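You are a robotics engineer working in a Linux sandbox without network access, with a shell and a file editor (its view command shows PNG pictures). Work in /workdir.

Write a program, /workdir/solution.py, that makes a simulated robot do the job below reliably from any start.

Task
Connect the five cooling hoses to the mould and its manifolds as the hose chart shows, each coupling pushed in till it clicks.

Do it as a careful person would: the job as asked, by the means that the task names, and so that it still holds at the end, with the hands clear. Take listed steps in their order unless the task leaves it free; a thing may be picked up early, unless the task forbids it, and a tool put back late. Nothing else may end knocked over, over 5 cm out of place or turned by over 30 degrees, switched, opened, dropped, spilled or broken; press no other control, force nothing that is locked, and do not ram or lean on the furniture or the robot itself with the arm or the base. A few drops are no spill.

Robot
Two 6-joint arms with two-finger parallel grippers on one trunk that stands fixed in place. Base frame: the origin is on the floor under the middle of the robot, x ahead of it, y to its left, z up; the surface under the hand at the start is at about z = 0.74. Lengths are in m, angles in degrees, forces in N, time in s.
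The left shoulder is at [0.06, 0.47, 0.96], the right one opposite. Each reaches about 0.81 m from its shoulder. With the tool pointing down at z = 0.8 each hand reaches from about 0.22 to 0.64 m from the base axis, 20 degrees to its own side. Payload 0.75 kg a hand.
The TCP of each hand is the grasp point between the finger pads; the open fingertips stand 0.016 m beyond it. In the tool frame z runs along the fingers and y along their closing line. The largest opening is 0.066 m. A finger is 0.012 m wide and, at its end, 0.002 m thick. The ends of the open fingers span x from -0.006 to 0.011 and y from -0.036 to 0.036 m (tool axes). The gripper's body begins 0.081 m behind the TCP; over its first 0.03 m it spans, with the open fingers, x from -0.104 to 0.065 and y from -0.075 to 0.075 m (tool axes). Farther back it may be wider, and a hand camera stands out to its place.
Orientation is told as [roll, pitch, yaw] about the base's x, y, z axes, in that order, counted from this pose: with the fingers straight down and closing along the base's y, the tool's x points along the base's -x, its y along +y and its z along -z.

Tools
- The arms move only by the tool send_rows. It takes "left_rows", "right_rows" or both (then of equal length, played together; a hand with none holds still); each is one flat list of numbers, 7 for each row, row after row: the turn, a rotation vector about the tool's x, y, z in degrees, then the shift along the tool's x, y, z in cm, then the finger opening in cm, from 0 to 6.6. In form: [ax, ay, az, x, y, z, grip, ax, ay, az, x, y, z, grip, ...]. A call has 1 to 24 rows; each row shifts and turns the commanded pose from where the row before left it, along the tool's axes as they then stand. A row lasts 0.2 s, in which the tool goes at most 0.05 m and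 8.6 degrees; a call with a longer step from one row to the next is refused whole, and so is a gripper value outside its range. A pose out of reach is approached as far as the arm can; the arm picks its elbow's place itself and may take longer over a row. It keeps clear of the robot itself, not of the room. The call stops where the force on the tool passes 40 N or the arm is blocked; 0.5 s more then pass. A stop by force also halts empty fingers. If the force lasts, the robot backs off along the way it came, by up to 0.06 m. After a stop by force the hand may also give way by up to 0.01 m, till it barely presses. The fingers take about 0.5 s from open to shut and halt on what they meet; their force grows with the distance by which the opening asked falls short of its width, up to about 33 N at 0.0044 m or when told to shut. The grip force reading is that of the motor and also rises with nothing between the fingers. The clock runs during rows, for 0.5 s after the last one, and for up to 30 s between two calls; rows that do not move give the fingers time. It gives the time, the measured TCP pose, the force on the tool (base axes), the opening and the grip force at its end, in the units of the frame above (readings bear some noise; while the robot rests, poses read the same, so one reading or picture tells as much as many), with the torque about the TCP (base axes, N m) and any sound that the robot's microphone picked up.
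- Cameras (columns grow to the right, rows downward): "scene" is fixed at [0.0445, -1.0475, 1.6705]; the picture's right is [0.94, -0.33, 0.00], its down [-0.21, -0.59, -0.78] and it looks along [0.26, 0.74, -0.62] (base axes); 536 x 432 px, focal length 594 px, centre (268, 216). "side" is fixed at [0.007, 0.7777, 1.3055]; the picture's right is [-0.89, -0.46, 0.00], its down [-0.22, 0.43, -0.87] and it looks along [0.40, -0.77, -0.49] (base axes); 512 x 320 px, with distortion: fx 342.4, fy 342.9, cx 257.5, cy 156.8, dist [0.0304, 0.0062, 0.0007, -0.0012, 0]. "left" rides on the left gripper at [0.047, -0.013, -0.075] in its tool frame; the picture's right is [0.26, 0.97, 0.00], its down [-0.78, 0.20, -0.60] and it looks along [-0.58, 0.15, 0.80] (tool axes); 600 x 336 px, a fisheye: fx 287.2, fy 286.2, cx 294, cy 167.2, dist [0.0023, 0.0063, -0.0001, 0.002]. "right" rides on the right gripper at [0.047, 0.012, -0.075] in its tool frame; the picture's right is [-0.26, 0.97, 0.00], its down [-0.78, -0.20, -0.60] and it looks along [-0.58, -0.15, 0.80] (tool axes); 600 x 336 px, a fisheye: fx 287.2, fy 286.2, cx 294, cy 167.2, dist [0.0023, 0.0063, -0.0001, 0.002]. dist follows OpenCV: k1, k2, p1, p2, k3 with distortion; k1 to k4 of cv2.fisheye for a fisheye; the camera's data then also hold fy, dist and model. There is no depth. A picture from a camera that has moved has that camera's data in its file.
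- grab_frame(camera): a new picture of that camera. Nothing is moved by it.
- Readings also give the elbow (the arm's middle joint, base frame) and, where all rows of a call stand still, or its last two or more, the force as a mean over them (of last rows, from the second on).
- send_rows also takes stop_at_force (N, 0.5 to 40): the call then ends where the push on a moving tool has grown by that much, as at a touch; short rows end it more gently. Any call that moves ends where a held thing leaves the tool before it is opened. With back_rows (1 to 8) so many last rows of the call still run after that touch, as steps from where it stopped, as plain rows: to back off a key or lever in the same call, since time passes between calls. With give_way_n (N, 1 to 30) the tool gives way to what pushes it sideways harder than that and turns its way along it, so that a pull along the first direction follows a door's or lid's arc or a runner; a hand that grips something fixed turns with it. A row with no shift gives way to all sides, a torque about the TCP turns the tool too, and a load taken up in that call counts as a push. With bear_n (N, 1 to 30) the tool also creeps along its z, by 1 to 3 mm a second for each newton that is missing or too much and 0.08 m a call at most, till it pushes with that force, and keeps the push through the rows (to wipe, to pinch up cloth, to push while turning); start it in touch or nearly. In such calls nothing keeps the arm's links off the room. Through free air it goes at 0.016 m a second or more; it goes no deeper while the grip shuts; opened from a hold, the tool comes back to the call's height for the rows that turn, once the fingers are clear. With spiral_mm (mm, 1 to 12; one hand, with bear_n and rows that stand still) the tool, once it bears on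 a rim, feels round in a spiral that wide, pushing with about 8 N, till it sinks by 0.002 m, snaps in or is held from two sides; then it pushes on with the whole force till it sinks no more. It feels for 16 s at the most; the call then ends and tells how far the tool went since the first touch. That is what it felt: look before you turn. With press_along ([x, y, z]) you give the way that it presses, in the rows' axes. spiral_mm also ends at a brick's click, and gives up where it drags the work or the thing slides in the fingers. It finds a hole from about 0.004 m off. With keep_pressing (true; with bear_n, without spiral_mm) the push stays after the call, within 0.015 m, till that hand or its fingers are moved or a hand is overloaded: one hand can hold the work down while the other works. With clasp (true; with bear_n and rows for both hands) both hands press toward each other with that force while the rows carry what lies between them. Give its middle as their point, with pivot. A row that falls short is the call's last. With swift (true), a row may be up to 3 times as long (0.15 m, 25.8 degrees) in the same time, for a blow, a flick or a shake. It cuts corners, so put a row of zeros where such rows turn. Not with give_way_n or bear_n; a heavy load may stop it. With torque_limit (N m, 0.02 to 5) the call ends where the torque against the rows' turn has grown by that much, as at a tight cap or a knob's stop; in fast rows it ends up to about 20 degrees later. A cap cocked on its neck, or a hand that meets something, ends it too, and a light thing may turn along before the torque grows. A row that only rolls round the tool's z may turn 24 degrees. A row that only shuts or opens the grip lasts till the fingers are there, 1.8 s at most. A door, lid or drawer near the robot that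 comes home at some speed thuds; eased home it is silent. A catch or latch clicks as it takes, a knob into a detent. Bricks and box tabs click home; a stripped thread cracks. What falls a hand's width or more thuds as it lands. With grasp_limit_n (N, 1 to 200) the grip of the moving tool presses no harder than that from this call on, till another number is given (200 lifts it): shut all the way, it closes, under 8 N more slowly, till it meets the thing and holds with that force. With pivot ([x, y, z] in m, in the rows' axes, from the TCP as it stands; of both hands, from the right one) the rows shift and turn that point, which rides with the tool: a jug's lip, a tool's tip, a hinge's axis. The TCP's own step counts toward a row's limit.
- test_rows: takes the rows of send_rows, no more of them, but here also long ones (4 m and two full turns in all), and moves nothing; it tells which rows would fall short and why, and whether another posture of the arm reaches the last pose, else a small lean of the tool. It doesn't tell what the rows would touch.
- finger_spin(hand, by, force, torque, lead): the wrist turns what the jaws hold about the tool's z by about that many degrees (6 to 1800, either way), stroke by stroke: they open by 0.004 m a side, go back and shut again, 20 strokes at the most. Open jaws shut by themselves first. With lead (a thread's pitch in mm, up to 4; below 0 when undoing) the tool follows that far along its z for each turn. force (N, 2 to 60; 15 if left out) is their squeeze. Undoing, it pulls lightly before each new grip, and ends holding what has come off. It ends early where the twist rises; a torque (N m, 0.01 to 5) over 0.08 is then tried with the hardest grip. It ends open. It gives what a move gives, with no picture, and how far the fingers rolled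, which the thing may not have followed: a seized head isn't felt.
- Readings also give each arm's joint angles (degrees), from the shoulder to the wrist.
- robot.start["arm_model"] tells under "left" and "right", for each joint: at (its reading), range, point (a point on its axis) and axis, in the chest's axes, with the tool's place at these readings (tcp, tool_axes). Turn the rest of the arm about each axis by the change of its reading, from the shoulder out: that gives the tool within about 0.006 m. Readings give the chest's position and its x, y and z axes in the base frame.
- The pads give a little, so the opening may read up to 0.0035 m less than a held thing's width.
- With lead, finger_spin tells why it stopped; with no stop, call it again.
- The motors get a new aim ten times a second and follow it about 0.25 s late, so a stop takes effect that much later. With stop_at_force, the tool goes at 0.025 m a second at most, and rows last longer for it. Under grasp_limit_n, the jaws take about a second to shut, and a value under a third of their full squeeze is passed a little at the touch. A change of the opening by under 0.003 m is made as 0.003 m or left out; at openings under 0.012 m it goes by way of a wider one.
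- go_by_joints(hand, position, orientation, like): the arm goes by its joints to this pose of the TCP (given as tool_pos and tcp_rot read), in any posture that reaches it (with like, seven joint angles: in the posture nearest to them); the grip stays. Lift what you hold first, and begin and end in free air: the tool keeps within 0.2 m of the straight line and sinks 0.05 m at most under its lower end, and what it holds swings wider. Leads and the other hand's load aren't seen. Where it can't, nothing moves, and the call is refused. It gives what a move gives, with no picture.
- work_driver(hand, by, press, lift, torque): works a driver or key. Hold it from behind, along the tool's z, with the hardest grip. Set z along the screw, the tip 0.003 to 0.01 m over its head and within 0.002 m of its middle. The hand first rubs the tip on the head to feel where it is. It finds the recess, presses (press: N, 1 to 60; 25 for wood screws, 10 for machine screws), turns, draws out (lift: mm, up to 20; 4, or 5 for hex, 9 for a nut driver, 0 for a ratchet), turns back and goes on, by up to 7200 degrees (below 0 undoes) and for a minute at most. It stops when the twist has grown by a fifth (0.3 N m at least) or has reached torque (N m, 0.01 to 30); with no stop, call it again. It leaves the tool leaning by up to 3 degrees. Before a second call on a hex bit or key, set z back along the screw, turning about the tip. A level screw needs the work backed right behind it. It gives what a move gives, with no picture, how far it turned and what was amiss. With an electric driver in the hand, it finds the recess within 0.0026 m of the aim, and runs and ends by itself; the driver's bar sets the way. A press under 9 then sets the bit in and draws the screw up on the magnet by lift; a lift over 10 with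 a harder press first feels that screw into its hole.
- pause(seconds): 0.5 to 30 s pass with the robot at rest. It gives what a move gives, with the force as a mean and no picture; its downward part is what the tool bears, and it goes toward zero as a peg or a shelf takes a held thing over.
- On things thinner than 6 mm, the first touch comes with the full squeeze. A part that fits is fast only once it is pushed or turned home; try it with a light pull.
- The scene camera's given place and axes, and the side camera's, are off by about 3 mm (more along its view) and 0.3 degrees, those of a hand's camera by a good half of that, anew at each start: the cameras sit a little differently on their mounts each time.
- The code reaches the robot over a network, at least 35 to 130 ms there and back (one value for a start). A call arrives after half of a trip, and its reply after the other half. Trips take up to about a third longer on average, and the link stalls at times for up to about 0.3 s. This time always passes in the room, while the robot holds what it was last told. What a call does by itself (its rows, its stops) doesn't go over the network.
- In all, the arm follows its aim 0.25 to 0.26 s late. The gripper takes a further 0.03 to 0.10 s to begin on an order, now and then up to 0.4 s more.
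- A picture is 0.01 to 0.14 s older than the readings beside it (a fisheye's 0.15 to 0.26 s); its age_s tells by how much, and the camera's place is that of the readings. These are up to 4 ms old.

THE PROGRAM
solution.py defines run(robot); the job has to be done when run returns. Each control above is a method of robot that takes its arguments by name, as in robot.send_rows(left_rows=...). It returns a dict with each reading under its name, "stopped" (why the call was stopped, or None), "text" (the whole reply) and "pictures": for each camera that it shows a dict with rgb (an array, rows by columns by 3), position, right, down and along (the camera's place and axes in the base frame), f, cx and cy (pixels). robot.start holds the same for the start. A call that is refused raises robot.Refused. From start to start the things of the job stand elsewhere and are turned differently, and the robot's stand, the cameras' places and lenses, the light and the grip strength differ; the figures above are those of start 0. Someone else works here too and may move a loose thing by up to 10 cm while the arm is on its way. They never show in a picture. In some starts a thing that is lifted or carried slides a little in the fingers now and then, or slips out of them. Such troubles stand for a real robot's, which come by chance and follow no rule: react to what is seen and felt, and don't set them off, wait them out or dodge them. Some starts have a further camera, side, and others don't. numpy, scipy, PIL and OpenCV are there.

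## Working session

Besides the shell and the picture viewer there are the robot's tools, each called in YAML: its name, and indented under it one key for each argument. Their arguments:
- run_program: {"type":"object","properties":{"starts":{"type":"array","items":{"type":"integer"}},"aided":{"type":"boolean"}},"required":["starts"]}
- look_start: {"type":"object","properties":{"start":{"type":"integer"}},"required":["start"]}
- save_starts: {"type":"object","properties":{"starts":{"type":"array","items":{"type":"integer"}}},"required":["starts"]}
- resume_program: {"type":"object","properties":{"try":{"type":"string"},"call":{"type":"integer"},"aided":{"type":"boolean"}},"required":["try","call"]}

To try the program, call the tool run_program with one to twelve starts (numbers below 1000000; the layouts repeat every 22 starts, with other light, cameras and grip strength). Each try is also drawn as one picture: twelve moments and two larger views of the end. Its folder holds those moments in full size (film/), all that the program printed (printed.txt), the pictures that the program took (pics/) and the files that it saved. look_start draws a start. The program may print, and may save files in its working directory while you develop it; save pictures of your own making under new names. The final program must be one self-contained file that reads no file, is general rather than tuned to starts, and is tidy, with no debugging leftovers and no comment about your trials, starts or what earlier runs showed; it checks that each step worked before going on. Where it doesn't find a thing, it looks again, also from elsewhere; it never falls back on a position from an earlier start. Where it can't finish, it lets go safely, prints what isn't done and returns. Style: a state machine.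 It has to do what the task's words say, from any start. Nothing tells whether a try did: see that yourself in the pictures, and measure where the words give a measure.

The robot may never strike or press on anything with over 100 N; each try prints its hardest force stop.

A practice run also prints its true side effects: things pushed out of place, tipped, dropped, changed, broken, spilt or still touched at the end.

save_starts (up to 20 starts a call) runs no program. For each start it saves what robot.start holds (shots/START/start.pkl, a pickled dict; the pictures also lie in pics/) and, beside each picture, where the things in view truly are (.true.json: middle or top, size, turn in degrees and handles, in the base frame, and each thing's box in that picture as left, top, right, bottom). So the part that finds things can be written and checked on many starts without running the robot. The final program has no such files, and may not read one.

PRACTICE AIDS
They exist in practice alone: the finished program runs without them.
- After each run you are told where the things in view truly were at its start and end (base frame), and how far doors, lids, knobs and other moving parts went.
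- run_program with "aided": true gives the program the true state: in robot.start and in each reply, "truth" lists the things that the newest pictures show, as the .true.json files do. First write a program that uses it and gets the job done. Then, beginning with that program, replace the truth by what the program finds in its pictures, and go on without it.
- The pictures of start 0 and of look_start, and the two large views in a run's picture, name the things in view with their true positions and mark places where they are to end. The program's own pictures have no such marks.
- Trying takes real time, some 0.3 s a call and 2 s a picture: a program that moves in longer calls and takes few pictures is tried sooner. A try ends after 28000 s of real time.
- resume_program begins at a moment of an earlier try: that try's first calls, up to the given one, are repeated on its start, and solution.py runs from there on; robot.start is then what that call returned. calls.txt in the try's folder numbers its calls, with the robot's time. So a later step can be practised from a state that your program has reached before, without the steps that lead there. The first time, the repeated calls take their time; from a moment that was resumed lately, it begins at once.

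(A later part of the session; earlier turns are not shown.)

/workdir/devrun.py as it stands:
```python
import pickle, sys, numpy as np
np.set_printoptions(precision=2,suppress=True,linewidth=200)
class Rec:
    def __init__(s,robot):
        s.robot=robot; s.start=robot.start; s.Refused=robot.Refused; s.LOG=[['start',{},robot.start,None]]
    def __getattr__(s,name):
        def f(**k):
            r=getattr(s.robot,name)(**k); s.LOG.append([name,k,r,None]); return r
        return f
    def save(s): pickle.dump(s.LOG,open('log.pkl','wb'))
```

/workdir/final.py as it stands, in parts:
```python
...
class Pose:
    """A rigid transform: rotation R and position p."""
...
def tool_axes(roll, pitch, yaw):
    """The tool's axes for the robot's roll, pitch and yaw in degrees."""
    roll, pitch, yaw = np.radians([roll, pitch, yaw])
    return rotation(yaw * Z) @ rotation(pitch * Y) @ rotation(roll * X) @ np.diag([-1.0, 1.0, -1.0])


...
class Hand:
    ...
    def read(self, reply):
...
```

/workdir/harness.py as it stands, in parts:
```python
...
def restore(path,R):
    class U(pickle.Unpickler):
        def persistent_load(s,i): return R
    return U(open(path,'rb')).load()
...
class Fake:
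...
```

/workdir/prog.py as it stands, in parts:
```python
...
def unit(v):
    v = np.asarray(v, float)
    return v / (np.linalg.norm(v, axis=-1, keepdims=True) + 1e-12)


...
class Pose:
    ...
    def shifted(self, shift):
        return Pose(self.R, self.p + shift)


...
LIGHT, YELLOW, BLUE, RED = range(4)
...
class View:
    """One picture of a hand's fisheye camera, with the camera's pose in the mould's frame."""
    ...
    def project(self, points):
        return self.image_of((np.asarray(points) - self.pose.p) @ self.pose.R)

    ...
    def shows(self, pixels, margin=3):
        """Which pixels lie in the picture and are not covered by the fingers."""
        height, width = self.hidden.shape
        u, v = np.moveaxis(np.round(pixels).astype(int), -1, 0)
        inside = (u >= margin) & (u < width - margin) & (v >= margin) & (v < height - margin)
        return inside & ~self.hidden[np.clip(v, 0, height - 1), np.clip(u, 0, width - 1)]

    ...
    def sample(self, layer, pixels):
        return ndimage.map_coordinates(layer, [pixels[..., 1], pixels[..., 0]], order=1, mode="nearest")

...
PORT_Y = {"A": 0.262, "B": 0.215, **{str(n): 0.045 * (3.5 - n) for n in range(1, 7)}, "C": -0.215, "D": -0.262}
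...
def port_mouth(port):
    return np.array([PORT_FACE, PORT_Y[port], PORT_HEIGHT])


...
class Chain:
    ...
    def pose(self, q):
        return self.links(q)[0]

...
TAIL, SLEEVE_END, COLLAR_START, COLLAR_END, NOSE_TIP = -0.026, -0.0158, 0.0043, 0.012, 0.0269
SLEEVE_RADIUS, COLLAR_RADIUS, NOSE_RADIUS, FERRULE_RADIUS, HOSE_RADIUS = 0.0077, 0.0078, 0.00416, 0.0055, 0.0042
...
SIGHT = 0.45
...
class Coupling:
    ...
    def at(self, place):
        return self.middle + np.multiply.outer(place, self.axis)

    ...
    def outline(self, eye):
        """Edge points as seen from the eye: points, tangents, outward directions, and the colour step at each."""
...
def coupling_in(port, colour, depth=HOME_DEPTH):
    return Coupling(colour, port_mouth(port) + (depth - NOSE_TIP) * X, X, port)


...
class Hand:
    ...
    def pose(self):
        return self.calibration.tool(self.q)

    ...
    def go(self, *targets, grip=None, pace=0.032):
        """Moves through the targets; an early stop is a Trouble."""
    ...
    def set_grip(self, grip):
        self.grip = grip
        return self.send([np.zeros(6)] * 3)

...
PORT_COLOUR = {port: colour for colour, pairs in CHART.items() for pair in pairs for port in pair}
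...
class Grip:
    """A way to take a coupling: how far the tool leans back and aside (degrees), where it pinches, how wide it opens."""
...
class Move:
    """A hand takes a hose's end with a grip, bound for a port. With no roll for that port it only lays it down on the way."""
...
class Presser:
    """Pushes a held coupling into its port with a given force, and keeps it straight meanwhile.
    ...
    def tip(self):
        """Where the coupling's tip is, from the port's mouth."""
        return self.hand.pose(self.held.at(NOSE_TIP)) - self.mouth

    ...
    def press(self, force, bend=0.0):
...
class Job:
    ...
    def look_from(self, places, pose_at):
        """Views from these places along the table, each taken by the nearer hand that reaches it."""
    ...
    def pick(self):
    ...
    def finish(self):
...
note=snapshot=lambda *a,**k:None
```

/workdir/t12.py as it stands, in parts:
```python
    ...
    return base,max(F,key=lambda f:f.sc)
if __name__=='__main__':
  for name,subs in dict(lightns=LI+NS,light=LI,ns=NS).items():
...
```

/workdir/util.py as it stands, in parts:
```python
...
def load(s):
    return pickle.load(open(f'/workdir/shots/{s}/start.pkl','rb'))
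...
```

run_program:
  starts: [100,111]

```text
start 100: the program ran to its end; ended at 924 s after 680 calls; force stops 3, the hardest at 40 N; side effects: none; picture: runs/021_start100/film.png
truly, at the start (base frame, m): blue hose middle [0.263, 0.338, 0.745]; blue coupling middle [0.386, 0.369, 0.748], turned -105.0 degrees; blue coupling middle [0.356, 0.253, 0.748], turned -105.0 degrees; blue hose middle [0.267, 0.122, 0.747]; blue coupling middle [0.375, 0.183, 0.748], turned -88.0 degrees; blue coupling middle [0.382, 0.069, 0.748], turned -89.0 degrees; black hose middle [0.303, 0.06, 0.745]; black coupling middle [0.418, 0.114, 0.748], turned -93.0 degrees; black coupling middle [0.411, -0.006, 0.748], turned -93.0 degrees; red hose middle [0.31, -0.178, 0.745]; red coupling middle [0.397, -0.086, 0.748], turned -72.0 degrees; red coupling middle [0.434, -0.2, 0.748], turned -72.0 degrees; red hose middle [0.359, -0.41, 0.745]; red coupling middle [0.428, -0.304, 0.748], turned -61.0 degrees; red coupling middle [0.486, -0.409, 0.748], turned -61.0 degrees
truly, at the end (base frame, m): blue hose middle [0.404, 0.237, 0.775]; blue coupling middle [0.513, 0.312, 0.79], turned -90.0 degrees; blue coupling middle [0.513, 0.163, 0.79], turned -90.0 degrees; blue hose middle [0.409, 0.168, 0.774]; blue coupling middle [0.513, 0.265, 0.79], turned -90.0 degrees; blue coupling middle [0.513, 0.073, 0.79], turned -90.0 degrees; black hose middle [0.405, 0.051, 0.767]; black coupling middle [0.513, 0.118, 0.79], turned -90.0 degrees; black coupling middle [0.512, -0.017, 0.79], turned -90.0 degrees; red hose middle [0.409, -0.07, 0.773]; red coupling middle [0.513, 0.027, 0.79], turned -89.0 degrees; red coupling middle [0.513, -0.165, 0.79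], turned -90.0 degrees; red hose middle [0.404, -0.137, 0.774]; red coupling middle [0.513, -0.063, 0.789], turned -89.0 degrees; red coupling middle [0.513, -0.212, 0.79], turned -90.0 degrees
Setback: the coupling did not click
All five hoses are connected.

start 111: the program ran to its end; ended at 945 s after 687 calls; force stops 0; side effects: none; picture: runs/021_start111/film.png
truly, at the start (base frame, m): blue hose middle [0.266, 0.319, 0.747]; blue coupling middle [0.384, 0.333, 0.748], turned -115.0 degrees; blue coupling middle [0.359, 0.234, 0.749], turned -105.0 degrees; blue hose middle [0.369, 0.228, 0.745]; blue coupling middle [0.481, 0.288, 0.748], turned -88.0 degrees; blue coupling middle [0.481, 0.168, 0.748], turned -92.0 degrees; black hose middle [0.344, 0.053, 0.746]; black coupling middle [0.471, 0.113, 0.748], turned -115.0 degrees; black coupling middle [0.421, 0.003, 0.748], turned -114.0 degrees; red hose middle [0.257, -0.054, 0.748]; red coupling middle [0.347, 0.037, 0.749], turned -70.0 degrees; red coupling middle [0.377, -0.072, 0.748], turned -70.0 degrees; red hose middle [0.402, -0.301, 0.745]; red coupling middle [0.528, -0.317, 0.748], turned -125.0 degrees; red coupling middle [0.458, -0.414, 0.748], turned -125.0 degrees
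truly, at the end (base frame, m): blue hose middle [0.408, 0.167, 0.778]; blue coupling middle [0.513, 0.265, 0.79], turned -89.0 degrees; blue coupling middle [0.513, 0.073, 0.79], turned -90.0 degrees; blue hose middle [0.405, 0.237, 0.771]; blue coupling middle [0.513, 0.312, 0.789], turned -90.0 degrees; blue coupling middle [0.513, 0.163, 0.79], turned -90.0 degrees; black hose middle [0.421, 0.008, 0.775]; black coupling middle [0.513, 0.118, 0.79], turned -90.0 degrees; black coupling middle [0.513, -0.018, 0.79], turned -90.0 degrees; red hose middle [0.406, -0.137, 0.766]; red coupling middle [0.513, -0.063, 0.79], turned -90.0 degrees; red coupling middle [0.512, -0.212, 0.789], turned -90.0 degrees; red hose middle [0.408, -0.068, 0.775]; red coupling middle [0.513, 0.027, 0.79], turned -90.0 degrees; red coupling middle [0.513, -0.165, 0.79], turned -90.0 degrees
All five hoses are connected.
```

View /workdir/runs/021_start100/film.png

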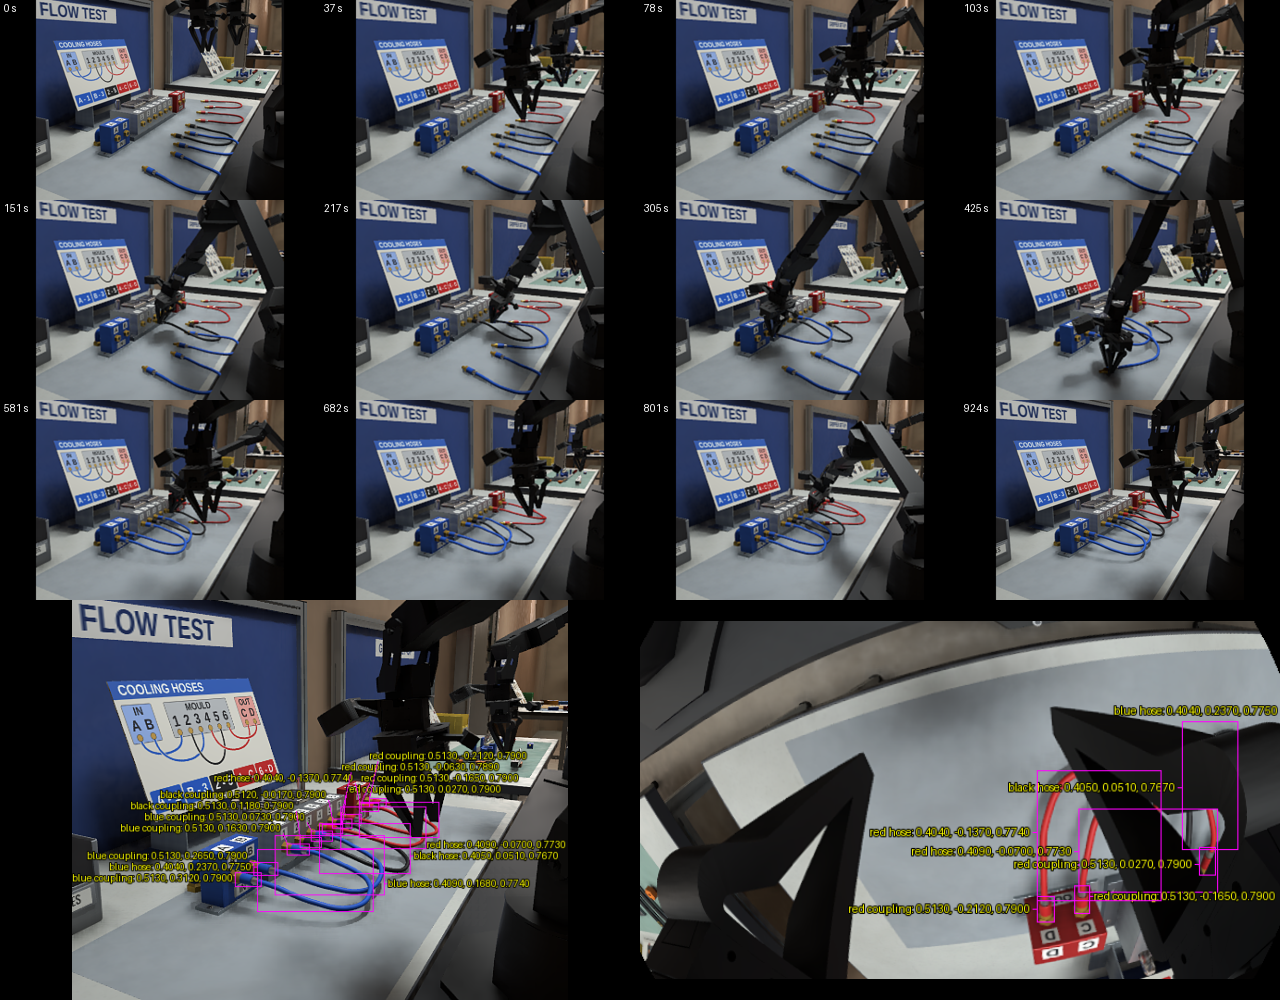

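```bash
cd /workdir && ls runs/021_start100; head -5 runs/021_start100/calls.txt; grep -n -i stop runs/021_start100/calls.txt | cut -c1-250 | head; cat lg.py; cat nt.sh
```

```text
calls.txt
film
film.png
pics
printed.txt
solution.py
1 6.3 s send_rows
2 6.4 s grab_frame
3 9.3 s send_rows
4 9.4 s grab_frame
5 12.4 s send_rows
# lg.py RUN a b : raw log
import sys,pickle,numpy as np,glob,os
np.set_printoptions(precision=1,suppress=True,linewidth=220)
run=sys.argv[1]; L=pickle.load(open(f'runs/{run}/log.pkl','rb'))
base=min(int(os.path.basename(f)[:-4]) for f in glob.glob(f'runs/{run}/states/*.pkl'))
for c in range(int(sys.argv[2]),int(sys.argv[3])+1):
    n,k,r=L[c-base][:3]
    if n!='send_rows': print(c,n); continue
    s='left' if 'left_rows' in k else 'right'; rows=np.array(k[s+'_rows']).reshape(-1,7)
    print(c,s[0],len(rows),rows[:,:6].sum(0),'p',1e3*np.array(r[s+'_tool_pos']),np.array(r[s+'_tcp_rot']),'q',np.array(r[s+'_joint angles']),'F',np.array(r[s+'_ft_force']),r[s+'_opening'],(r['stopped'] or '')[:40])
    if '-t' in sys.argv: print('   ',[l for l in r['text'].split('\n') if ':' not in l[:25]])
awk -F'[][]' -v a=$2 -v b=$3 '$2>=a && $2<=b' /workdir/runs/$1/notes.txt | cut -c1-${W:-170} | grep -v "   \(blue\|black\|red\) \|-- \(choose\|carry\)"; echo
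```

```bash
cd /workdir && python3 - <<'E'
import pickle,collections
for run in ['020_start45']:
    L=pickle.load(open(f'runs/{run}/log.pkl','rb'))
    for i,l in enumerate(L):
        r=l[2]
        if r.get('heard') or r.get('stopped'): print(i,r.get('heard'),'|',r.get('stopped'))
E
./nt.sh 020_start45 225 240; ./nt.sh 020_start45 370 390; ./nt.sh 020_start45 455 475; tail -25 runs/020_start45/notes.txt
```

```text
65 snap | None
123 snap | None
178 snap | None
236 snap | None
295 snap | None
352 snap | None
384 None | stopped in row 3 (left hand): the force on the tool passed its limit at 48 N (the readings are from after the stop); the commanded pose is now the measured one
385 None | stopped in row 4 (left hand): the force on the tool passed its limit at 42 N (the readings are from after the stop); the commanded pose is now the measured one
439 snap | None
470 None | stopped in row 4 (left hand): the force on the tool passed its limit at 48 N (the readings are from after the stop); the commanded pose is now the measured one
471 None | stopped in row 5 (left hand): the force on the tool passed its limit at 50 N (the readings are from after the stop); the commanded pose is now the measured one
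472 None | stopped in row 6 (left hand): the force on the tool passed its limit at 49 N (the readings are from after the stop); the commanded pose is now the measured one
566 snap | None
663 snap | None
714 snap | None
[225]   press 4/0.0 [3.2 0.4 0.4] [-5.4  1.7  1.2]   b0.0 [0.2 0.3]
[226]   press 8/0.0 [ 4.   0.2 -0.1] [-13.8   3.8  -1.2]   b0.0 [-0.2  0.1]
[227]   press 12/0.0 [ 5.6 -0.1 -0.2] [-17.3   4.4  -0.6]   b0.0 [-0.1  0.1]
[228]   press 16/0.0 [9.3 0.1 1.2] [-18.    3.6  -3.7]   b0.0 [-0.2  0.2]
[229]   press 18/0.0 [ 9.5 -0.   1. ] [-26.    6.4  -1.1]   b0.0 [-0.1 -0.4]
[230]   press 20/0.0 [ 9.7 -0.1  0.9] [-24.3   2.3   1.7]   b0.0 [ 0.1 -0.4]
[231]   press 22/0.0 [10.6 -0.1  0.9] [-24.2   2.    2.6]   b0.0 [ 0.5 -0.2]
[232]   press 24/0.0 [11.  -0.2  0.8] [-26.5   3.3   4.3]   b0.0 [ 0.4 -0.1]
[233]   press 24/0.0 [11.6 -0.2  0.7] [-24.4   2.5   4. ]   b0.4 [0.5 0.1]
[234]   press 26/0.0 [11.9 -0.2  0.6] [-29.3   4.3   3.4]   b0.4 [0.4 0.1]
[235]   press 27/0.0 [12.1 -0.2  0.5] [-29.4   4.4   4.6]   b0.8 [0.4 0.1]
[236]   press 27/0.0 [16.2 -0.   0.6] [-27.    4.    0.3] snap  b1.2 [-0.1  0.8]
[237]   press 13/0.0 [16.2  0.3  0.2] [-21.6   5.4   3.5]   b0.0 [-0.  -0.2]
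[238]   press 0/0.0 [16.1  0.4  0.2] [-0.6 -1.   0.5]   b0.0 [ 0.1 -0.2]
[239]   press -6/-0.0 [15.9  0.5  0.5] [14.7 -6.  -4.5]   b0.0 [0.  0.3]
[240]   press 0/0.0 [15.9  0.4  0.4] [ 0.3 -1.5 -1.9]   b0.0 [-0.3  0.1]
[240] -- let_go

[378] loose red(-77,-464,8|-35|0.93) red(-7,-366,7|-35|0.91) bla(-104,-51,8|-30|0.86) blu(-50,244,9|11|0.69)
[378] plan 4.51 blu(-50,244)>A bla(-104,-51)>5 red(-7,-366)>4 red(-77,-464)>C
[378] move left blue [-49.8 243.7   8. ] A {'lean': 17, 'roll': 0, 'place': -0.006, 'opening': 0.028} roll 0 cost 1.28 None
[378] -- pick
[380]   seen [ 1.9  0.5 -0.1] 36 0.61 0.96 57
[382]   seen [-0.2 -0.4  0.3] 36 0.63 0.93 34
[383]   down [ 2.9  0.7 18.9] [-14.1   6.4  19.9]
[384]   down [ 2.3  0.8 18.2] [-5.9  2.8  7. ]
[385]   down [ 2.8  0.8 17.9] [-5.4  2.9  6.6]
[385] PRINT Setback: something keeps the fingers from the coupling
[385] -- recover
[385] -- let_go
[387] -- survey

[465] loose red(-77,-463,9|-35|0.93) red(-7,-365,7|-35|0.90) blu(-49,244,9|12|0.70)
[465] plan 4.88 blu(-49,244)>A red(-7,-365)>4 red(-77,-463)>C
[465] move left blue [-49.3 243.6   8. ] A {'lean': 25, 'roll': 0, 'place': -0.01, 'opening': 0.034} roll 0 cost 2.16 None
[465] -- pick
[467]   seen [ 2.   0.7 -0.4] 37 0.65 0.98 52
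[469]   seen [ 0.3 -0.5 -0.3] 31 0.52 0.91 43
[470]   down [-0.3 -2.3 28.7] [-6.   2.3  6.5]
[471]   down [ 0.1 -2.4 28.4] [-6.4  4.   7.1]
[472]   down [ 0.4 -2.2 28.1] [-7.5  4.6  7.9]
[472] PRINT Setback: something keeps the fingers from the coupling
[472] -- recover
[472] -- let_go
[474] -- survey

[718] -- let_go
[720] -- survey
[720] -- inspect
[732]   seat A 0.75 14.7 21
[732]   seat B 0.67 17.1 5
[732]   seat 1 0.72 17.8 12
[732]   seat 2 0.73 14.4 60
[732]   seat 3 0.71 15.0 35
[732]   seat 4 0.72 14.7 42
[732]   seat 5 0.71 14.8 32
[732]   seat 6 0.76 14.9 27
[732]   seat C 0.73 17.1 25
[732]   seat D 0.69 13.7 32
[732]   seat A 0.75 14.7 21
[732]   seat B 0.67 17.1 5
[732]   seat 1 0.72 17.8 12
[732]   seat 2 0.73 14.4 60
[732]   seat 3 0.71 15.0 35
[732]   seat 4 0.72 14.7 42
[732]   seat 5 0.71 14.8 32
[732]   seat 6 0.76 14.9 27
[732]   seat C 0.73 17.1 25
[732]   seat D 0.69 13.7 32
[732] -- finish
[734] PRINT All five hoses are connected.
```

```bash
cd /workdir && cp final.py fallback_final.py && cat > solution.py <<'E'
import sys; sys.path.insert(0,'/workdir')
import harness, prog, numpy as np
from prog import *
def script(job):
    views=job.look_from((0.1,0.2,0.3),job.station)
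    job.latched-= {'B'}
    end=coupling_in('B','blue',0.013)
    job.hand=hand=job.hands[0]
    job.move=Move(0,None,end,'B',hand,Grip(25,0,-0.006,0.028),0)
    job.pick()
    p=Presser(hand,job.held,port_mouth('B'),0)
    prog.note('tip',p.tip()*1e3)
    for f in (-6,-10,-14,-18,0,6,10,14,18,22,0,-6,-10,-14,-18,-22,0): p.press(f)
    hand.set_grip(0.028); hand.go(hand.pose.shifted(0.05*Z),pace=0.02)
    job.finish()
def run(robot): harness.run(robot,resume=('020_start45',732),script=script,echo=True)
E
```

```text
(no output)
```

resume_program:
  try: "020_start45"
  call: 732

```text
start 45: the program ran to its end; ended at 1071 s after 37 calls; force stops 5, the hardest at 50 N; side effects: none; picture: runs/022_start45/film.png
truly, at the start (base frame, m): blue hose middle [0.266, 0.319, 0.747]; blue coupling middle [0.383, 0.334, 0.748], turned -115.0 degrees; blue coupling middle [0.358, 0.234, 0.749], turned -105.0 degrees; blue hose middle [0.369, 0.228, 0.745]; blue coupling middle [0.481, 0.288, 0.748], turned -88.0 degrees; blue coupling middle [0.481, 0.169, 0.748], turned -92.0 degrees; black hose middle [0.344, 0.054, 0.746]; black coupling middle [0.471, 0.113, 0.748], turned -114.0 degrees; black coupling middle [0.421, 0.003, 0.748], turned -114.0 degrees; red hose middle [0.257, -0.054, 0.748]; red coupling middle [0.347, 0.037, 0.749], turned -70.0 degrees; red coupling middle [0.377, -0.072, 0.748], turned -70.0 degrees; red hose middle [0.402, -0.301, 0.745]; red coupling middle [0.528, -0.316, 0.748], turned -125.0 degrees; red coupling middle [0.458, -0.414, 0.748], turned -125.0 degrees
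truly, at the end (base frame, m): blue hose middle [0.375, 0.123, 0.767]; blue coupling middle [0.447, 0.226, 0.749], turned -71.0 degrees; blue coupling middle [0.513, 0.073, 0.79], turned -90.0 degrees; blue hose middle [0.407, 0.236, 0.766]; blue coupling middle [0.513, 0.312, 0.79], turned -91.0 degrees; blue coupling middle [0.513, 0.163, 0.789], turned -90.0 degrees; black hose middle [0.421, 0.008, 0.776]; black coupling middle [0.513, 0.118, 0.79], turned -90.0 degrees; black coupling middle [0.513, -0.017, 0.79], turned -90.0 degrees; red hose middle [0.406, -0.136, 0.768]; red coupling middle [0.513, -0.062, 0.79], turned -89.0 degrees; red coupling middle [0.512, -0.212, 0.789], turned -90.0 degrees; red hose middle [0.408, -0.068, 0.776]; red coupling middle [0.513, 0.028, 0.79], turned -90.0 degrees; red coupling middle [0.513, -0.165, 0.79], turned -90.0 degrees
[742]   seen [-0.6 -1.2 -0.2] 23 0.41 0.72 108
[744]   seen [-1.1 -0.   0.4] 26 0.43 0.66 0
[745]   down [ 0.5  0.5 12.4] [ 1.4 -2.   3.9]
[746]   down [0.2 0.6 4.7] [ 1.6 -1.3  4.5]
[747]   down [ 0.1  0.8 -0.3] [ 2.3 -1.1  3.6]
[748]   shut 0.0144 [-0.2  1.1 -1. ]
[748]   taken [-2.9 -0.  12.3] [-0.903 -0.     0.431]
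[748] tip [11.3 -0.1 -0.5]
[749]   press -6/-0.0 [11.1  0.  -0.3] [15.3 -5.2 -4.3]   b0.0 [-0.2 -1.4]
[750]   press -10/-0.0 [11.   0.1 -0.2] [19.1 -6.3 -5.5]   b0.0 [-0.2 -1. ]
[751]   press -14/-0.0 [10.5  0.2  0. ] [16.6 -3.6 -5.6]   b0.0 [-0.1 -0.6]
[752]   press -18/-0.0 [ 4.7 -0.5 -1.4] [11.4 -1.  -0.8]   b0.0 [ 0.3 -0.8]
[753]   press 0/0.0 [ 4.5 -0.5 -1.6] [ 3.2 -2.4 -0.2]   b0.0 [0.2 0.1]
[754]   press 6/0.0 [ 5.8 -0.6 -1.4] [-8.9  3.1 -1.2]   b0.0 [-0.1  0.2]
[755]   press 10/0.0 [ 6.3 -0.7 -1.4] [-17.9   6.9   0.1]   b0.0 [0.  0.1]
[756]   press 14/0.0 [ 6.7 -0.8 -1.3] [-22.9   6.3  -1.1]   b0.0 [-0.3 -0.1]
[757]   press 18/0.0 [ 7.4 -0.7 -1.3] [-25.4   5.8  -1.2]   b0.0 [-0.1  0.1]
[758]   press 22/0.0 [ 8.5 -0.9 -0.7] [-26.3   4.9   1.2]   b0.0 [0.2 0.1]
[759]   press 0/0.0 [ 8.4 -0.5 -0.6] [-2.1  0.8  0.5]   b0.0 [0.1 0.1]
[760]   press -6/-0.0 [ 7.5 -0.1 -0.5] [12.  -4.1 -3.7]   b0.0 [ 0. -0.]
[761]   press -10/-0.0 [ 6.1 -0.2 -0.8] [12.7 -3.1 -2.1]   b0.0 [-0.   0.1]
[762]   press -14/-0.0 [ -8.2 -13.4  -4.8] [ 5.1 -4.  -2. ] pop  b0.0 [-1.7 -0.8]
[763]   press -18/-0.0 [-27.4 -28.1 -11.2] [ 5.7 -4.5  0.5]   b0.0 [-1.7 -1. ]
[764]   press -22/-0.0 [-54.3 -45.1 -19.5] [ 4.5 -4.6  0.7]   b0.0 [-2.  -1.2]
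[765]   press 0/0.0 [-55.6 -49.4 -17.7] [ 2.7 -2.8  1.8]   b0.0 [-1.   0.6]
[769] PRINT Not connected: ports B
real 25 s
```

```bash
cd /workdir && cat > solution.py <<'E'
import sys; sys.path.insert(0,'/workdir')
import harness, prog, numpy as np
from prog import *
def script(job):
    views=job.look_from((0.1,0.2,0.3),job.station)
    for port,col,hi in (('A','blue',0),('2','black',0),('6','red',1)):
        end=coupling_in(port,col,0.015)
        job.hand=hand=job.hands[hi]
        job.move=Move(0,None,end,port,hand,Grip(25,0,-0.006,0.028),0)
        job.pick()
        p=Presser(hand,job.held,port_mouth(port),0)
        prog.note('tip',p.tip()*1e3)
        for f in (-6,-10,-14,-18,-22,-26,-30):
            p.press(f)
            if p.tip()[0]<0.008: break
        p.press(0)
        hand.set_grip(0.028); hand.go(hand.pose.shifted(0.05*Z),pace=0.02)
    job.finish()
def run(robot): harness.run(robot,resume=('020_start45',732),script=script,echo=True)
E
```

```text
(no output)
```

resume_program:
  try: "020_start45"
  call: 732

```text
start 45: the program ran to its end; ended at 1103 s after 59 calls; force stops 0; side effects: none; picture: runs/023_start45/film.png
truly, at the start (base frame, m): blue hose middle [0.266, 0.319, 0.747]; blue coupling middle [0.383, 0.334, 0.748], turned -115.0 degrees; blue coupling middle [0.358, 0.234, 0.749], turned -105.0 degrees; blue hose middle [0.369, 0.228, 0.745]; blue coupling middle [0.481, 0.288, 0.748], turned -88.0 degrees; blue coupling middle [0.481, 0.169, 0.748], turned -92.0 degrees; black hose middle [0.344, 0.054, 0.746]; black coupling middle [0.471, 0.113, 0.748], turned -114.0 degrees; black coupling middle [0.421, 0.003, 0.748], turned -114.0 degrees; red hose middle [0.257, -0.054, 0.748]; red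 coupling middle [0.347, 0.037, 0.749], turned -70.0 degrees; red coupling middle [0.377, -0.072, 0.748], turned -70.0 degrees; red hose middle [0.402, -0.301, 0.745]; red coupling middle [0.528, -0.316, 0.748], turned -125.0 degrees; red coupling middle [0.458, -0.414, 0.748], turned -125.0 degrees
truly, at the end (base frame, m): blue hose middle [0.407, 0.166, 0.775]; blue coupling middle [0.511, 0.265, 0.789], turned -89.0 degrees; blue coupling middle [0.512, 0.072, 0.79], turned -89.0 degrees; blue hose middle [0.393, 0.219, 0.757]; blue coupling middle [0.491, 0.302, 0.748], turned -80.0 degrees; blue coupling middle [0.513, 0.163, 0.789], turned -90.0 degrees; black hose middle [0.419, 0.006, 0.758]; black coupling middle [0.507, 0.118, 0.748], turned -86.0 degrees; black coupling middle [0.512, -0.017, 0.79], turned -92.0 degrees; red hose middle [0.388, -0.152, 0.757]; red coupling middle [0.475, -0.049, 0.748], turned -70.0 degrees; red coupling middle [0.512, -0.212, 0.789], turned -90.0 degrees; red hose middle [0.408, -0.068, 0.775]; red coupling middle [0.513, 0.028, 0.79], turned -90.0 degrees; red coupling middle [0.513, -0.165, 0.79], turned -90.0 degrees
[742]   seen [-0.3  0.3 -0.2] 20 0.38 0.76 94
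[744]   seen [ 0.5 -0.2 -0.1] 19 0.32 0.66 0
[745]   down [-1.  -0.  12.2] [ 1.4 -1.5  4.9]
[746]   down [-0.3  0.2  3.9] [ 0.7 -2.1  4.6]
[747]   down [-0.3  0.8  0.3] [ 2.8 -0.8  4.1]
[748]   shut 0.0144 [-1.5  0.3 -0.7]
[748]   taken [-4.  -0.  13.1] [-0.904 -0.     0.429]
[748] tip [15.2  0.4 -1.3]
[749]   press -6/-0.0 [15.   0.4 -1.4] [14.8 -4.  -8.5]   b0.0 [ 0. -2.]
[750]   press -10/-0.0 [14.9  0.3 -1.1] [19.  -4.3 -6.5]   b0.0 [-0.  -1.3]
[751]   press -14/-0.0 [14.1  0.  -1.1] [19.1 -4.5 -4.8]   b0.0 [-0.2 -0.8]
[752]   press -18/-0.0 [ 8.4 -0.3 -2.4] [10.5 -1.4 -0.1]   b0.0 [ 0.5 -0.6]
[753]   press -22/-0.0 [-10.9 -11.1 -11.9] [ 6.8 -4.1  0.6] pop  b0.0 [-1.1 -1.5]
[754]   press 0/0.0 [-10.9 -13.4 -12.1] [ 4.3 -2.7 -0.2]   b0.0 [-0.   0.6]
[758]   seen [ 0.3  0.1 -1. ] 23 0.43 0.73 166
[760]   seen [ 2.   0.2 -1.1] 28 0.47 0.72 0
[761]   down [ 0.2 -0.2 13.8] [-5.1  5.   3.8]
[762]   down [ 1.1 -0.4  3.7] [-2.7  3.8  3.6]
[763]   down [ 2.4 -1.4  2.5] [ 0.2 -2.   4.3]
[764]   shut 0.0148 [ 2.4 -0.7  1.6]
[764]   taken [ 0.5  0.  13.7] [-0.902 -0.     0.433]
[764] tip [17.3 -0.3 -2.8]
[765]   press -6/-0.0 [17.2 -0.2 -2.6] [ 6.6 -1.  -3.5]   b0.0 [-0.  -1.5]
[766]   press -10/-0.0 [17.1  0.  -2.4] [18.  -8.  -3.1]   b0.0 [ 0.1 -0.8]
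[767]   press -14/-0.0 [16.6  0.1 -2.5] [21.1 -7.7 -3.8]   b0.0 [ 0.1 -0.4]
[768]   press -18/-0.0 [13.9 -0.  -2.3] [20.4 -5.8 -1. ]   b0.0 [ 0.2 -0.4]
[769]   press -22/-0.0 [-23.4 -33.8  -6.9] [ 8.9 -5.6 -1. ] pop  b0.0 [-3.5 -1.2]
[770]   press 0/0.0 [-23.7 -32.1  -4.1] [-9.1 12.1  0.7]   b0.0 [-0.3  0.5]
[775]   seen [-1.3 -0.1  1.2] 26 0.46 0.75 143
[777]   seen [-0.4  0.5  1.4] 29 0.52 0.60 0
[778]   down [ 0.  -1.  11.8] [ -9.8 -10.6   2.6]
[779]   down [ 0.3 -0.1  4.6] [ -8.8 -10.    3.1]
[780]   down [0.7 0.5 0.1] [-9.3 -9.8  2.7]
[781]   shut 0.0144 [ 0.9  0.9 -0. ]
[781]   taken [-1.6 -0.  12.7] [-0.916  0.     0.402]
[781] tip [13.3  1.2  1.5]
[782]   press -6/-0.0 [13.   1.2  1.8] [ 3.3 -4.1 -4.6]   b0.0 [-0.2 -2.5]
[783]   press -10/-0.0 [13.2  1.1  1.9] [19.1 10.7 -3.7]   b0.0 [-0.4 -1.5]
[784]   press -14/-0.0 [12.9  1.2  2. ] [20.6  8.2 -3. ]   b0.0 [-0.3 -0.9]
[785]   press -18/-1.8 [11.1  1.6  1.8] [21.2  5.1 -1.7]   b0.0 [-0.2 -0.5]
[786]   press -22/-5.5 [-33.1  35.8  -5.2] [8.  6.8 0.6] pop  b0.0 [ 4.2 -1.1]
[787]   press 0/0.0 [-32.9  35.6  -1.7] [ -9.7 -14.    1.5]   b0.0 [0.2 0.9]
[791] PRINT All five hoses are connected.
real 43 s
```

```bash
cd /workdir && cp final.py solution.py && cat devrun.py | head -40; cat > t14.py <<'E'
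# collect the inspection views of recorded runs
import sys,glob,os,pickle,copy; sys.path.insert(0,'/workdir')
import numpy as np, prog, harness
from harness import Fake,restore
out={}
for run in sorted(glob.glob('runs/020_*')+glob.glob('runs/019_*')):
    notes=open(run+'/notes.txt').read().splitlines()
    c=[int(l[1:l.index(']')]) for l in notes if l.endswith('-- inspect')][0]
    F=Fake(run+'/log.pkl'); F.i=c
    try:
        job,state=restore(run+'/states/%d.pkl'%c,F)
        views=job.look_from((-0.2385, -0.09, 0.0, 0.09, 0.2385), lambda hand,y: prog.Pose(prog.tool_axes(0,-5,0),[-0.12,y,0.13]))
    except Exception as e: print(run,'ERR',repr(e)[:80]); continue
    out[os.path.basename(run)]=[(dict(rgb=v.rgb,f=v.focal[0],fy=v.focal[1],cx=v.centre[0],cy=v.centre[1],dist=v.dist,right=v.pose.R[:,0],down=v.pose.R[:,1],along=v.pose.R[:,2],position=v.pose.p),v.side,v.opening,[h.white for h in job.hands if h.side==v.side][0],v.agree) for v in views]
    print(run,[v.agree for v in views])
pickle.dump(out,open('tmp/insp.pkl','wb'))
E
python3 t14.py
```

```text
import pickle, sys, numpy as np
np.set_printoptions(precision=2,suppress=True,linewidth=200)
class Rec:
    def __init__(s,robot):
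        s.robot=robot; s.start=robot.start; s.Refused=robot.Refused; s.LOG=[['start',{},robot.start,None]]
    def __getattr__(s,name):
        def f(**k):
            r=getattr(s.robot,name)(**k); s.LOG.append([name,k,r,None]); return r
        return f
    def save(s): pickle.dump(s.LOG,open('log.pkl','wb'))
runs/019_start47 [127, 78, 69, 69, 80]
runs/019_start48 [61, 78, 71, 85, 121]
runs/019_start50 [85, 67, 70, 84, 118]
runs/019_start51 [69, 57, 78, 120, 94]
runs/019_start52 [64, 82, 124, 99, 67]
runs/019_start56 [81, 62, 71, 89, 122]
runs/019_start58 [120, 78, 64, 65, 84]
runs/019_start59 [75, 62, 62, 72, 119]
runs/019_start60 [121, 85, 65, 67, 82]
runs/019_start61 [67, 83, 115, 66, 81]
runs/019_start62 ERR AssertionError((662, 'send_rows'))
runs/019_start63 [69, 77, 122, 71, 83]
runs/020_start44 [98, 72, 68, 88, 128]
runs/020_start45 [60, 78, 124, 71, 99]
runs/020_start46 [70, 83, 132, 104, 59]
runs/020_start49 [88, 71, 73, 94, 142]
runs/020_start53 [70, 86, 75, 93, 125]
runs/020_start54 [69, 88, 64, 89, 128]
runs/020_start55 [71, 65, 91, 135, 113]
runs/020_start57 [60, 89, 66, 91, 122]
runs/020_start64 [60, 80, 61, 82, 120]
runs/020_start65 [73, 89, 66, 94, 133]
runs/020_start72 [68, 87, 69, 88, 131]
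runs/020_start84 [129, 98, 67, 72, 89]
```

```bash
cd /workdir && cat > t15.py <<'E'
import sys,pickle; sys.path.insert(0,'/workdir')
import numpy as np, cv2, prog
from prog import *
D=pickle.load(open('tmp/insp.pkl','rb'))
def views_of(run): return [View(p,s,o,w) for p,s,o,w,a in D[run]]
if __name__=='__main__':
    vs=views_of(sys.argv[1]); tiles=[]
    for port in sys.argv[2:]:
        row=[]
        c=coupling_in(port,PORT_COLOUR[port])
        for v in sorted(vs,key=lambda v:abs(v.pose.p[1]-PORT_Y[port]))[:3]:
            u,w=v.project(c.middle+0.008*X); S=8; R=26
            M=np.array([[S,0,-(u-R)*S],[0,S,-(w-R)*S]])
            im=cv2.warpAffine(v.rgb,M,(2*R*S,2*R*S),flags=cv2.INTER_CUBIC)
            for p in v.project(c.outline(v.pose.p)[0]): cv2.circle(im,tuple(np.round(M@np.r_[p,1]).astype(int)),2,(0,255,0),-1)
            cv2.putText(im,port+' '+str(np.round(v.pose.p*1e3)),(3,14),0,0.5,(255,255,0)); row.append(im)
        tiles.append(np.hstack(row))
    cv2.imwrite('tmp/a.png',np.vstack(tiles)[...,::-1])
E
rm -f tmp/a.png; python3 t15.py 020_start45 B 1 C
```

```text
(no output)
```

View /workdir/tmp/a.png

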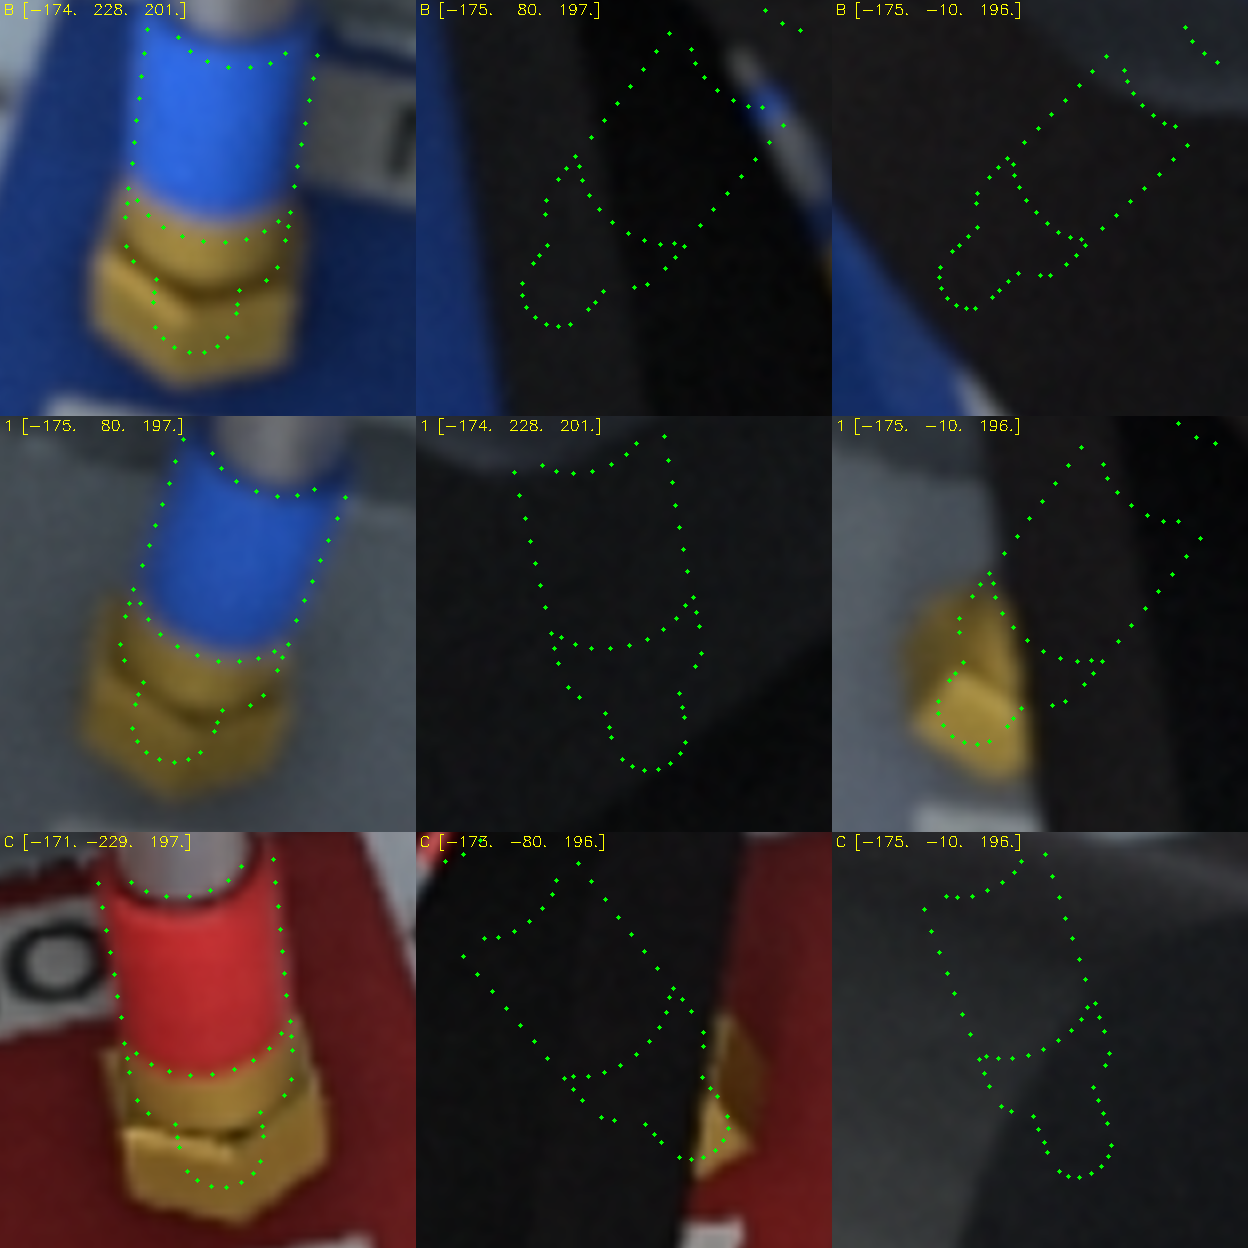

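```bash
cd /workdir && cat > t16.py <<'E'
from t15 import *
def depth_by_edge(views, port):
    colour=PORT_COLOUR[port]
    depths=np.arange(0.001,0.0181,0.00025)
    total=np.zeros(len(depths))
    home=coupling_in(port,colour,0)
    for view in views:
        sight=view.pose.p-home.middle
        if np.linalg.norm(sight)>0.75*SIGHT: continue
        front=unit(sight*(0,1,1)); ang=np.radians(np.arange(-45,46,15))[:,None]
        ring=home.at(COLLAR_START)+SLEEVE_RADIUS*(np.cos(ang)*front+np.sin(ang)*np.cross(X,front))
        layer=view.channels[YELLOW] if colour!='red' else -view.channels[RED]
        before,after=(view.project(ring+(depths+d)[:,None,None]*X) for d in (-0.001,0.001))
        total+=((view.sample(layer,after)-view.sample(layer,before))*view.shows(before)*view.shows(after)).sum(1)
    return depths[total.argmax()],total.max()
A=[]
for run in D:
    vs=views_of(run); r=[depth_by_edge(vs,p) for p in PORT_Y]; A.append([x[0]*1e3 for x in r])
    print(run[4:],' '.join('%.1f/%-4.0f'%(d*1e3,t) for d,t in r))
A=np.array(A); print(A.mean(0).round(2),A.std(0).round(2))
E
python3 t16.py
```

```text
start47 14.8/544  14.5/642  14.8/609  14.5/580  14.2/1042 15.2/365  14.2/243  14.8/281  14.2/297  14.8/284 
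start48 15.0/436  15.0/529  14.8/497  14.8/469  15.2/758  14.0/359  14.5/200  15.0/234  14.8/235  14.8/241 
start50 15.2/486  14.8/586  15.0/497  13.5/495  15.0/649  14.8/445  14.5/261  14.8/304  14.8/290  14.8/280 
start51 15.0/428  14.8/508  15.0/453  14.2/452  14.8/651  14.2/512  14.5/214  14.2/263  14.8/258  14.8/257 
start52 15.2/360  14.8/430  15.0/411  14.8/374  13.8/711  14.5/477  13.8/188  14.8/249  14.5/307  15.2/298 
start56 14.5/420  14.8/518  15.2/470  14.5/436  14.5/660  14.0/413  14.2/228  14.0/259  14.5/240  14.8/242 
start58 15.5/436  15.0/534  15.2/442  14.2/426  15.0/886  15.2/395  14.2/343  14.5/262  15.0/251  14.8/255 
start59 14.5/326  15.0/397  14.8/376  14.0/356  15.0/518  14.8/304  14.0/215  13.0/262  14.2/223  14.8/231 
start60 15.0/427  14.5/498  14.2/467  15.0/444  14.2/851  15.2/290  15.0/301  14.5/288  14.5/270  15.0/265 
start61 15.2/465  15.0/561  15.0/508  14.5/505  14.8/653  14.5/361  16.5/223  14.2/272  14.8/276  15.0/273 
start63 14.5/397  15.0/464  15.2/404  14.5/422  15.0/602  15.0/307  14.5/213  14.2/232  13.8/224  14.8/220 
start44 15.2/365  14.8/463  14.5/452  14.2/227  15.0/592  15.0/323  14.8/415  14.5/204  14.8/226  14.8/216 
start45 14.8/367  12.2/452  14.0/356  14.5/364  15.0/744  14.8/441  16.0/252  14.8/226  15.2/237  13.5/244 
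start46 15.2/410  14.8/506  15.0/628  14.5/377  15.0/651  14.8/468  15.0/187  14.8/246  14.2/203  14.8/211 
start49 15.2/366  15.0/476  14.0/394  14.8/205  13.8/826  15.0/377  14.5/445  14.5/323  14.8/234  15.0/243 
start53 15.0/388  14.8/497  15.2/573  14.5/432  14.8/525  14.5/327  12.5/172  14.5/210  14.5/196  14.8/185 
start54 14.5/285  14.2/360  15.0/326  14.0/341  15.0/552  14.5/401  16.2/243  14.8/227  14.8/203  13.8/215 
start55 15.0/367  14.5/463  15.5/385  14.5/394  14.8/655  14.5/452  16.0/190  14.8/223  14.8/231  15.0/240 
start57 15.0/343  15.0/432  14.8/376  14.2/412  15.2/641  14.5/396  14.8/199  14.2/235  14.8/205  13.0/219 
start64 15.2/360  14.8/455  15.0/371  14.0/184  14.8/691  14.5/318  13.5/353  14.5/205  14.8/203  14.5/199 
start65 15.0/339  14.8/436  14.0/371  14.5/174  14.5/832  14.5/308  14.2/446  15.0/285  14.2/256  14.8/256 
start72 15.0/408  14.8/516  15.0/691  13.5/446  14.8/633  14.8/435  13.3/209  14.2/251  14.0/245  14.5/239 
start84 14.8/405  15.0/497  14.8/593  14.2/434  15.0/699  14.8/347  14.8/179  13.8/208  14.8/207  15.0/208 
[14.98 14.67 14.83 14.35 14.74 14.67 14.59 14.45 14.58 14.63] [0.28 0.55 0.41 0.36 0.4  0.34 0.93 0.43 0.32 0.51]
```

```bash
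cd /workdir && cat > t17.py <<'E'
from t15 import *
tiles=[]
for item in sys.argv[1:]:
    st,port=item.split(':'); run=[r for r in D if r.endswith('start'+st)][0]
    vs=views_of(run); c=coupling_in(port,PORT_COLOUR[port])
    for v in sorted(vs,key=lambda v:abs(v.pose.p[1]-PORT_Y[port]))[:2]:
        u,w=v.project(c.middle+0.008*X); S=6; R=26
        M=np.array([[S,0,-(u-R)*S],[0,S,-(w-R)*S]])
        rgb=np.clip(v.smooth*1.5,0,255).astype(np.uint8); rgb[v.hidden]//=2
        im=cv2.warpAffine(rgb,M,(2*R*S,2*R*S),flags=cv2.INTER_CUBIC)
        for p in v.project(c.outline(v.pose.p)[0]): cv2.circle(im,tuple(np.round(M@np.r_[p,1]).astype(int)),1,(0,255,0),-1)
        cv2.putText(im,item+' '+str(np.round(v.pose.p*1e3)),(3,14),0,0.5,(255,255,0)); tiles.append(im)
while len(tiles)%4: tiles.append(0*tiles[0])
cv2.imwrite('tmp/a.png',np.vstack([np.hstack(tiles[k:k+4]) for k in range(0,len(tiles),4)])[...,::-1])
E
rm -f tmp/a.png; python3 t17.py 53:5 61:5 59:6 57:D 45:D 50:2
```

```text
(no output)
```

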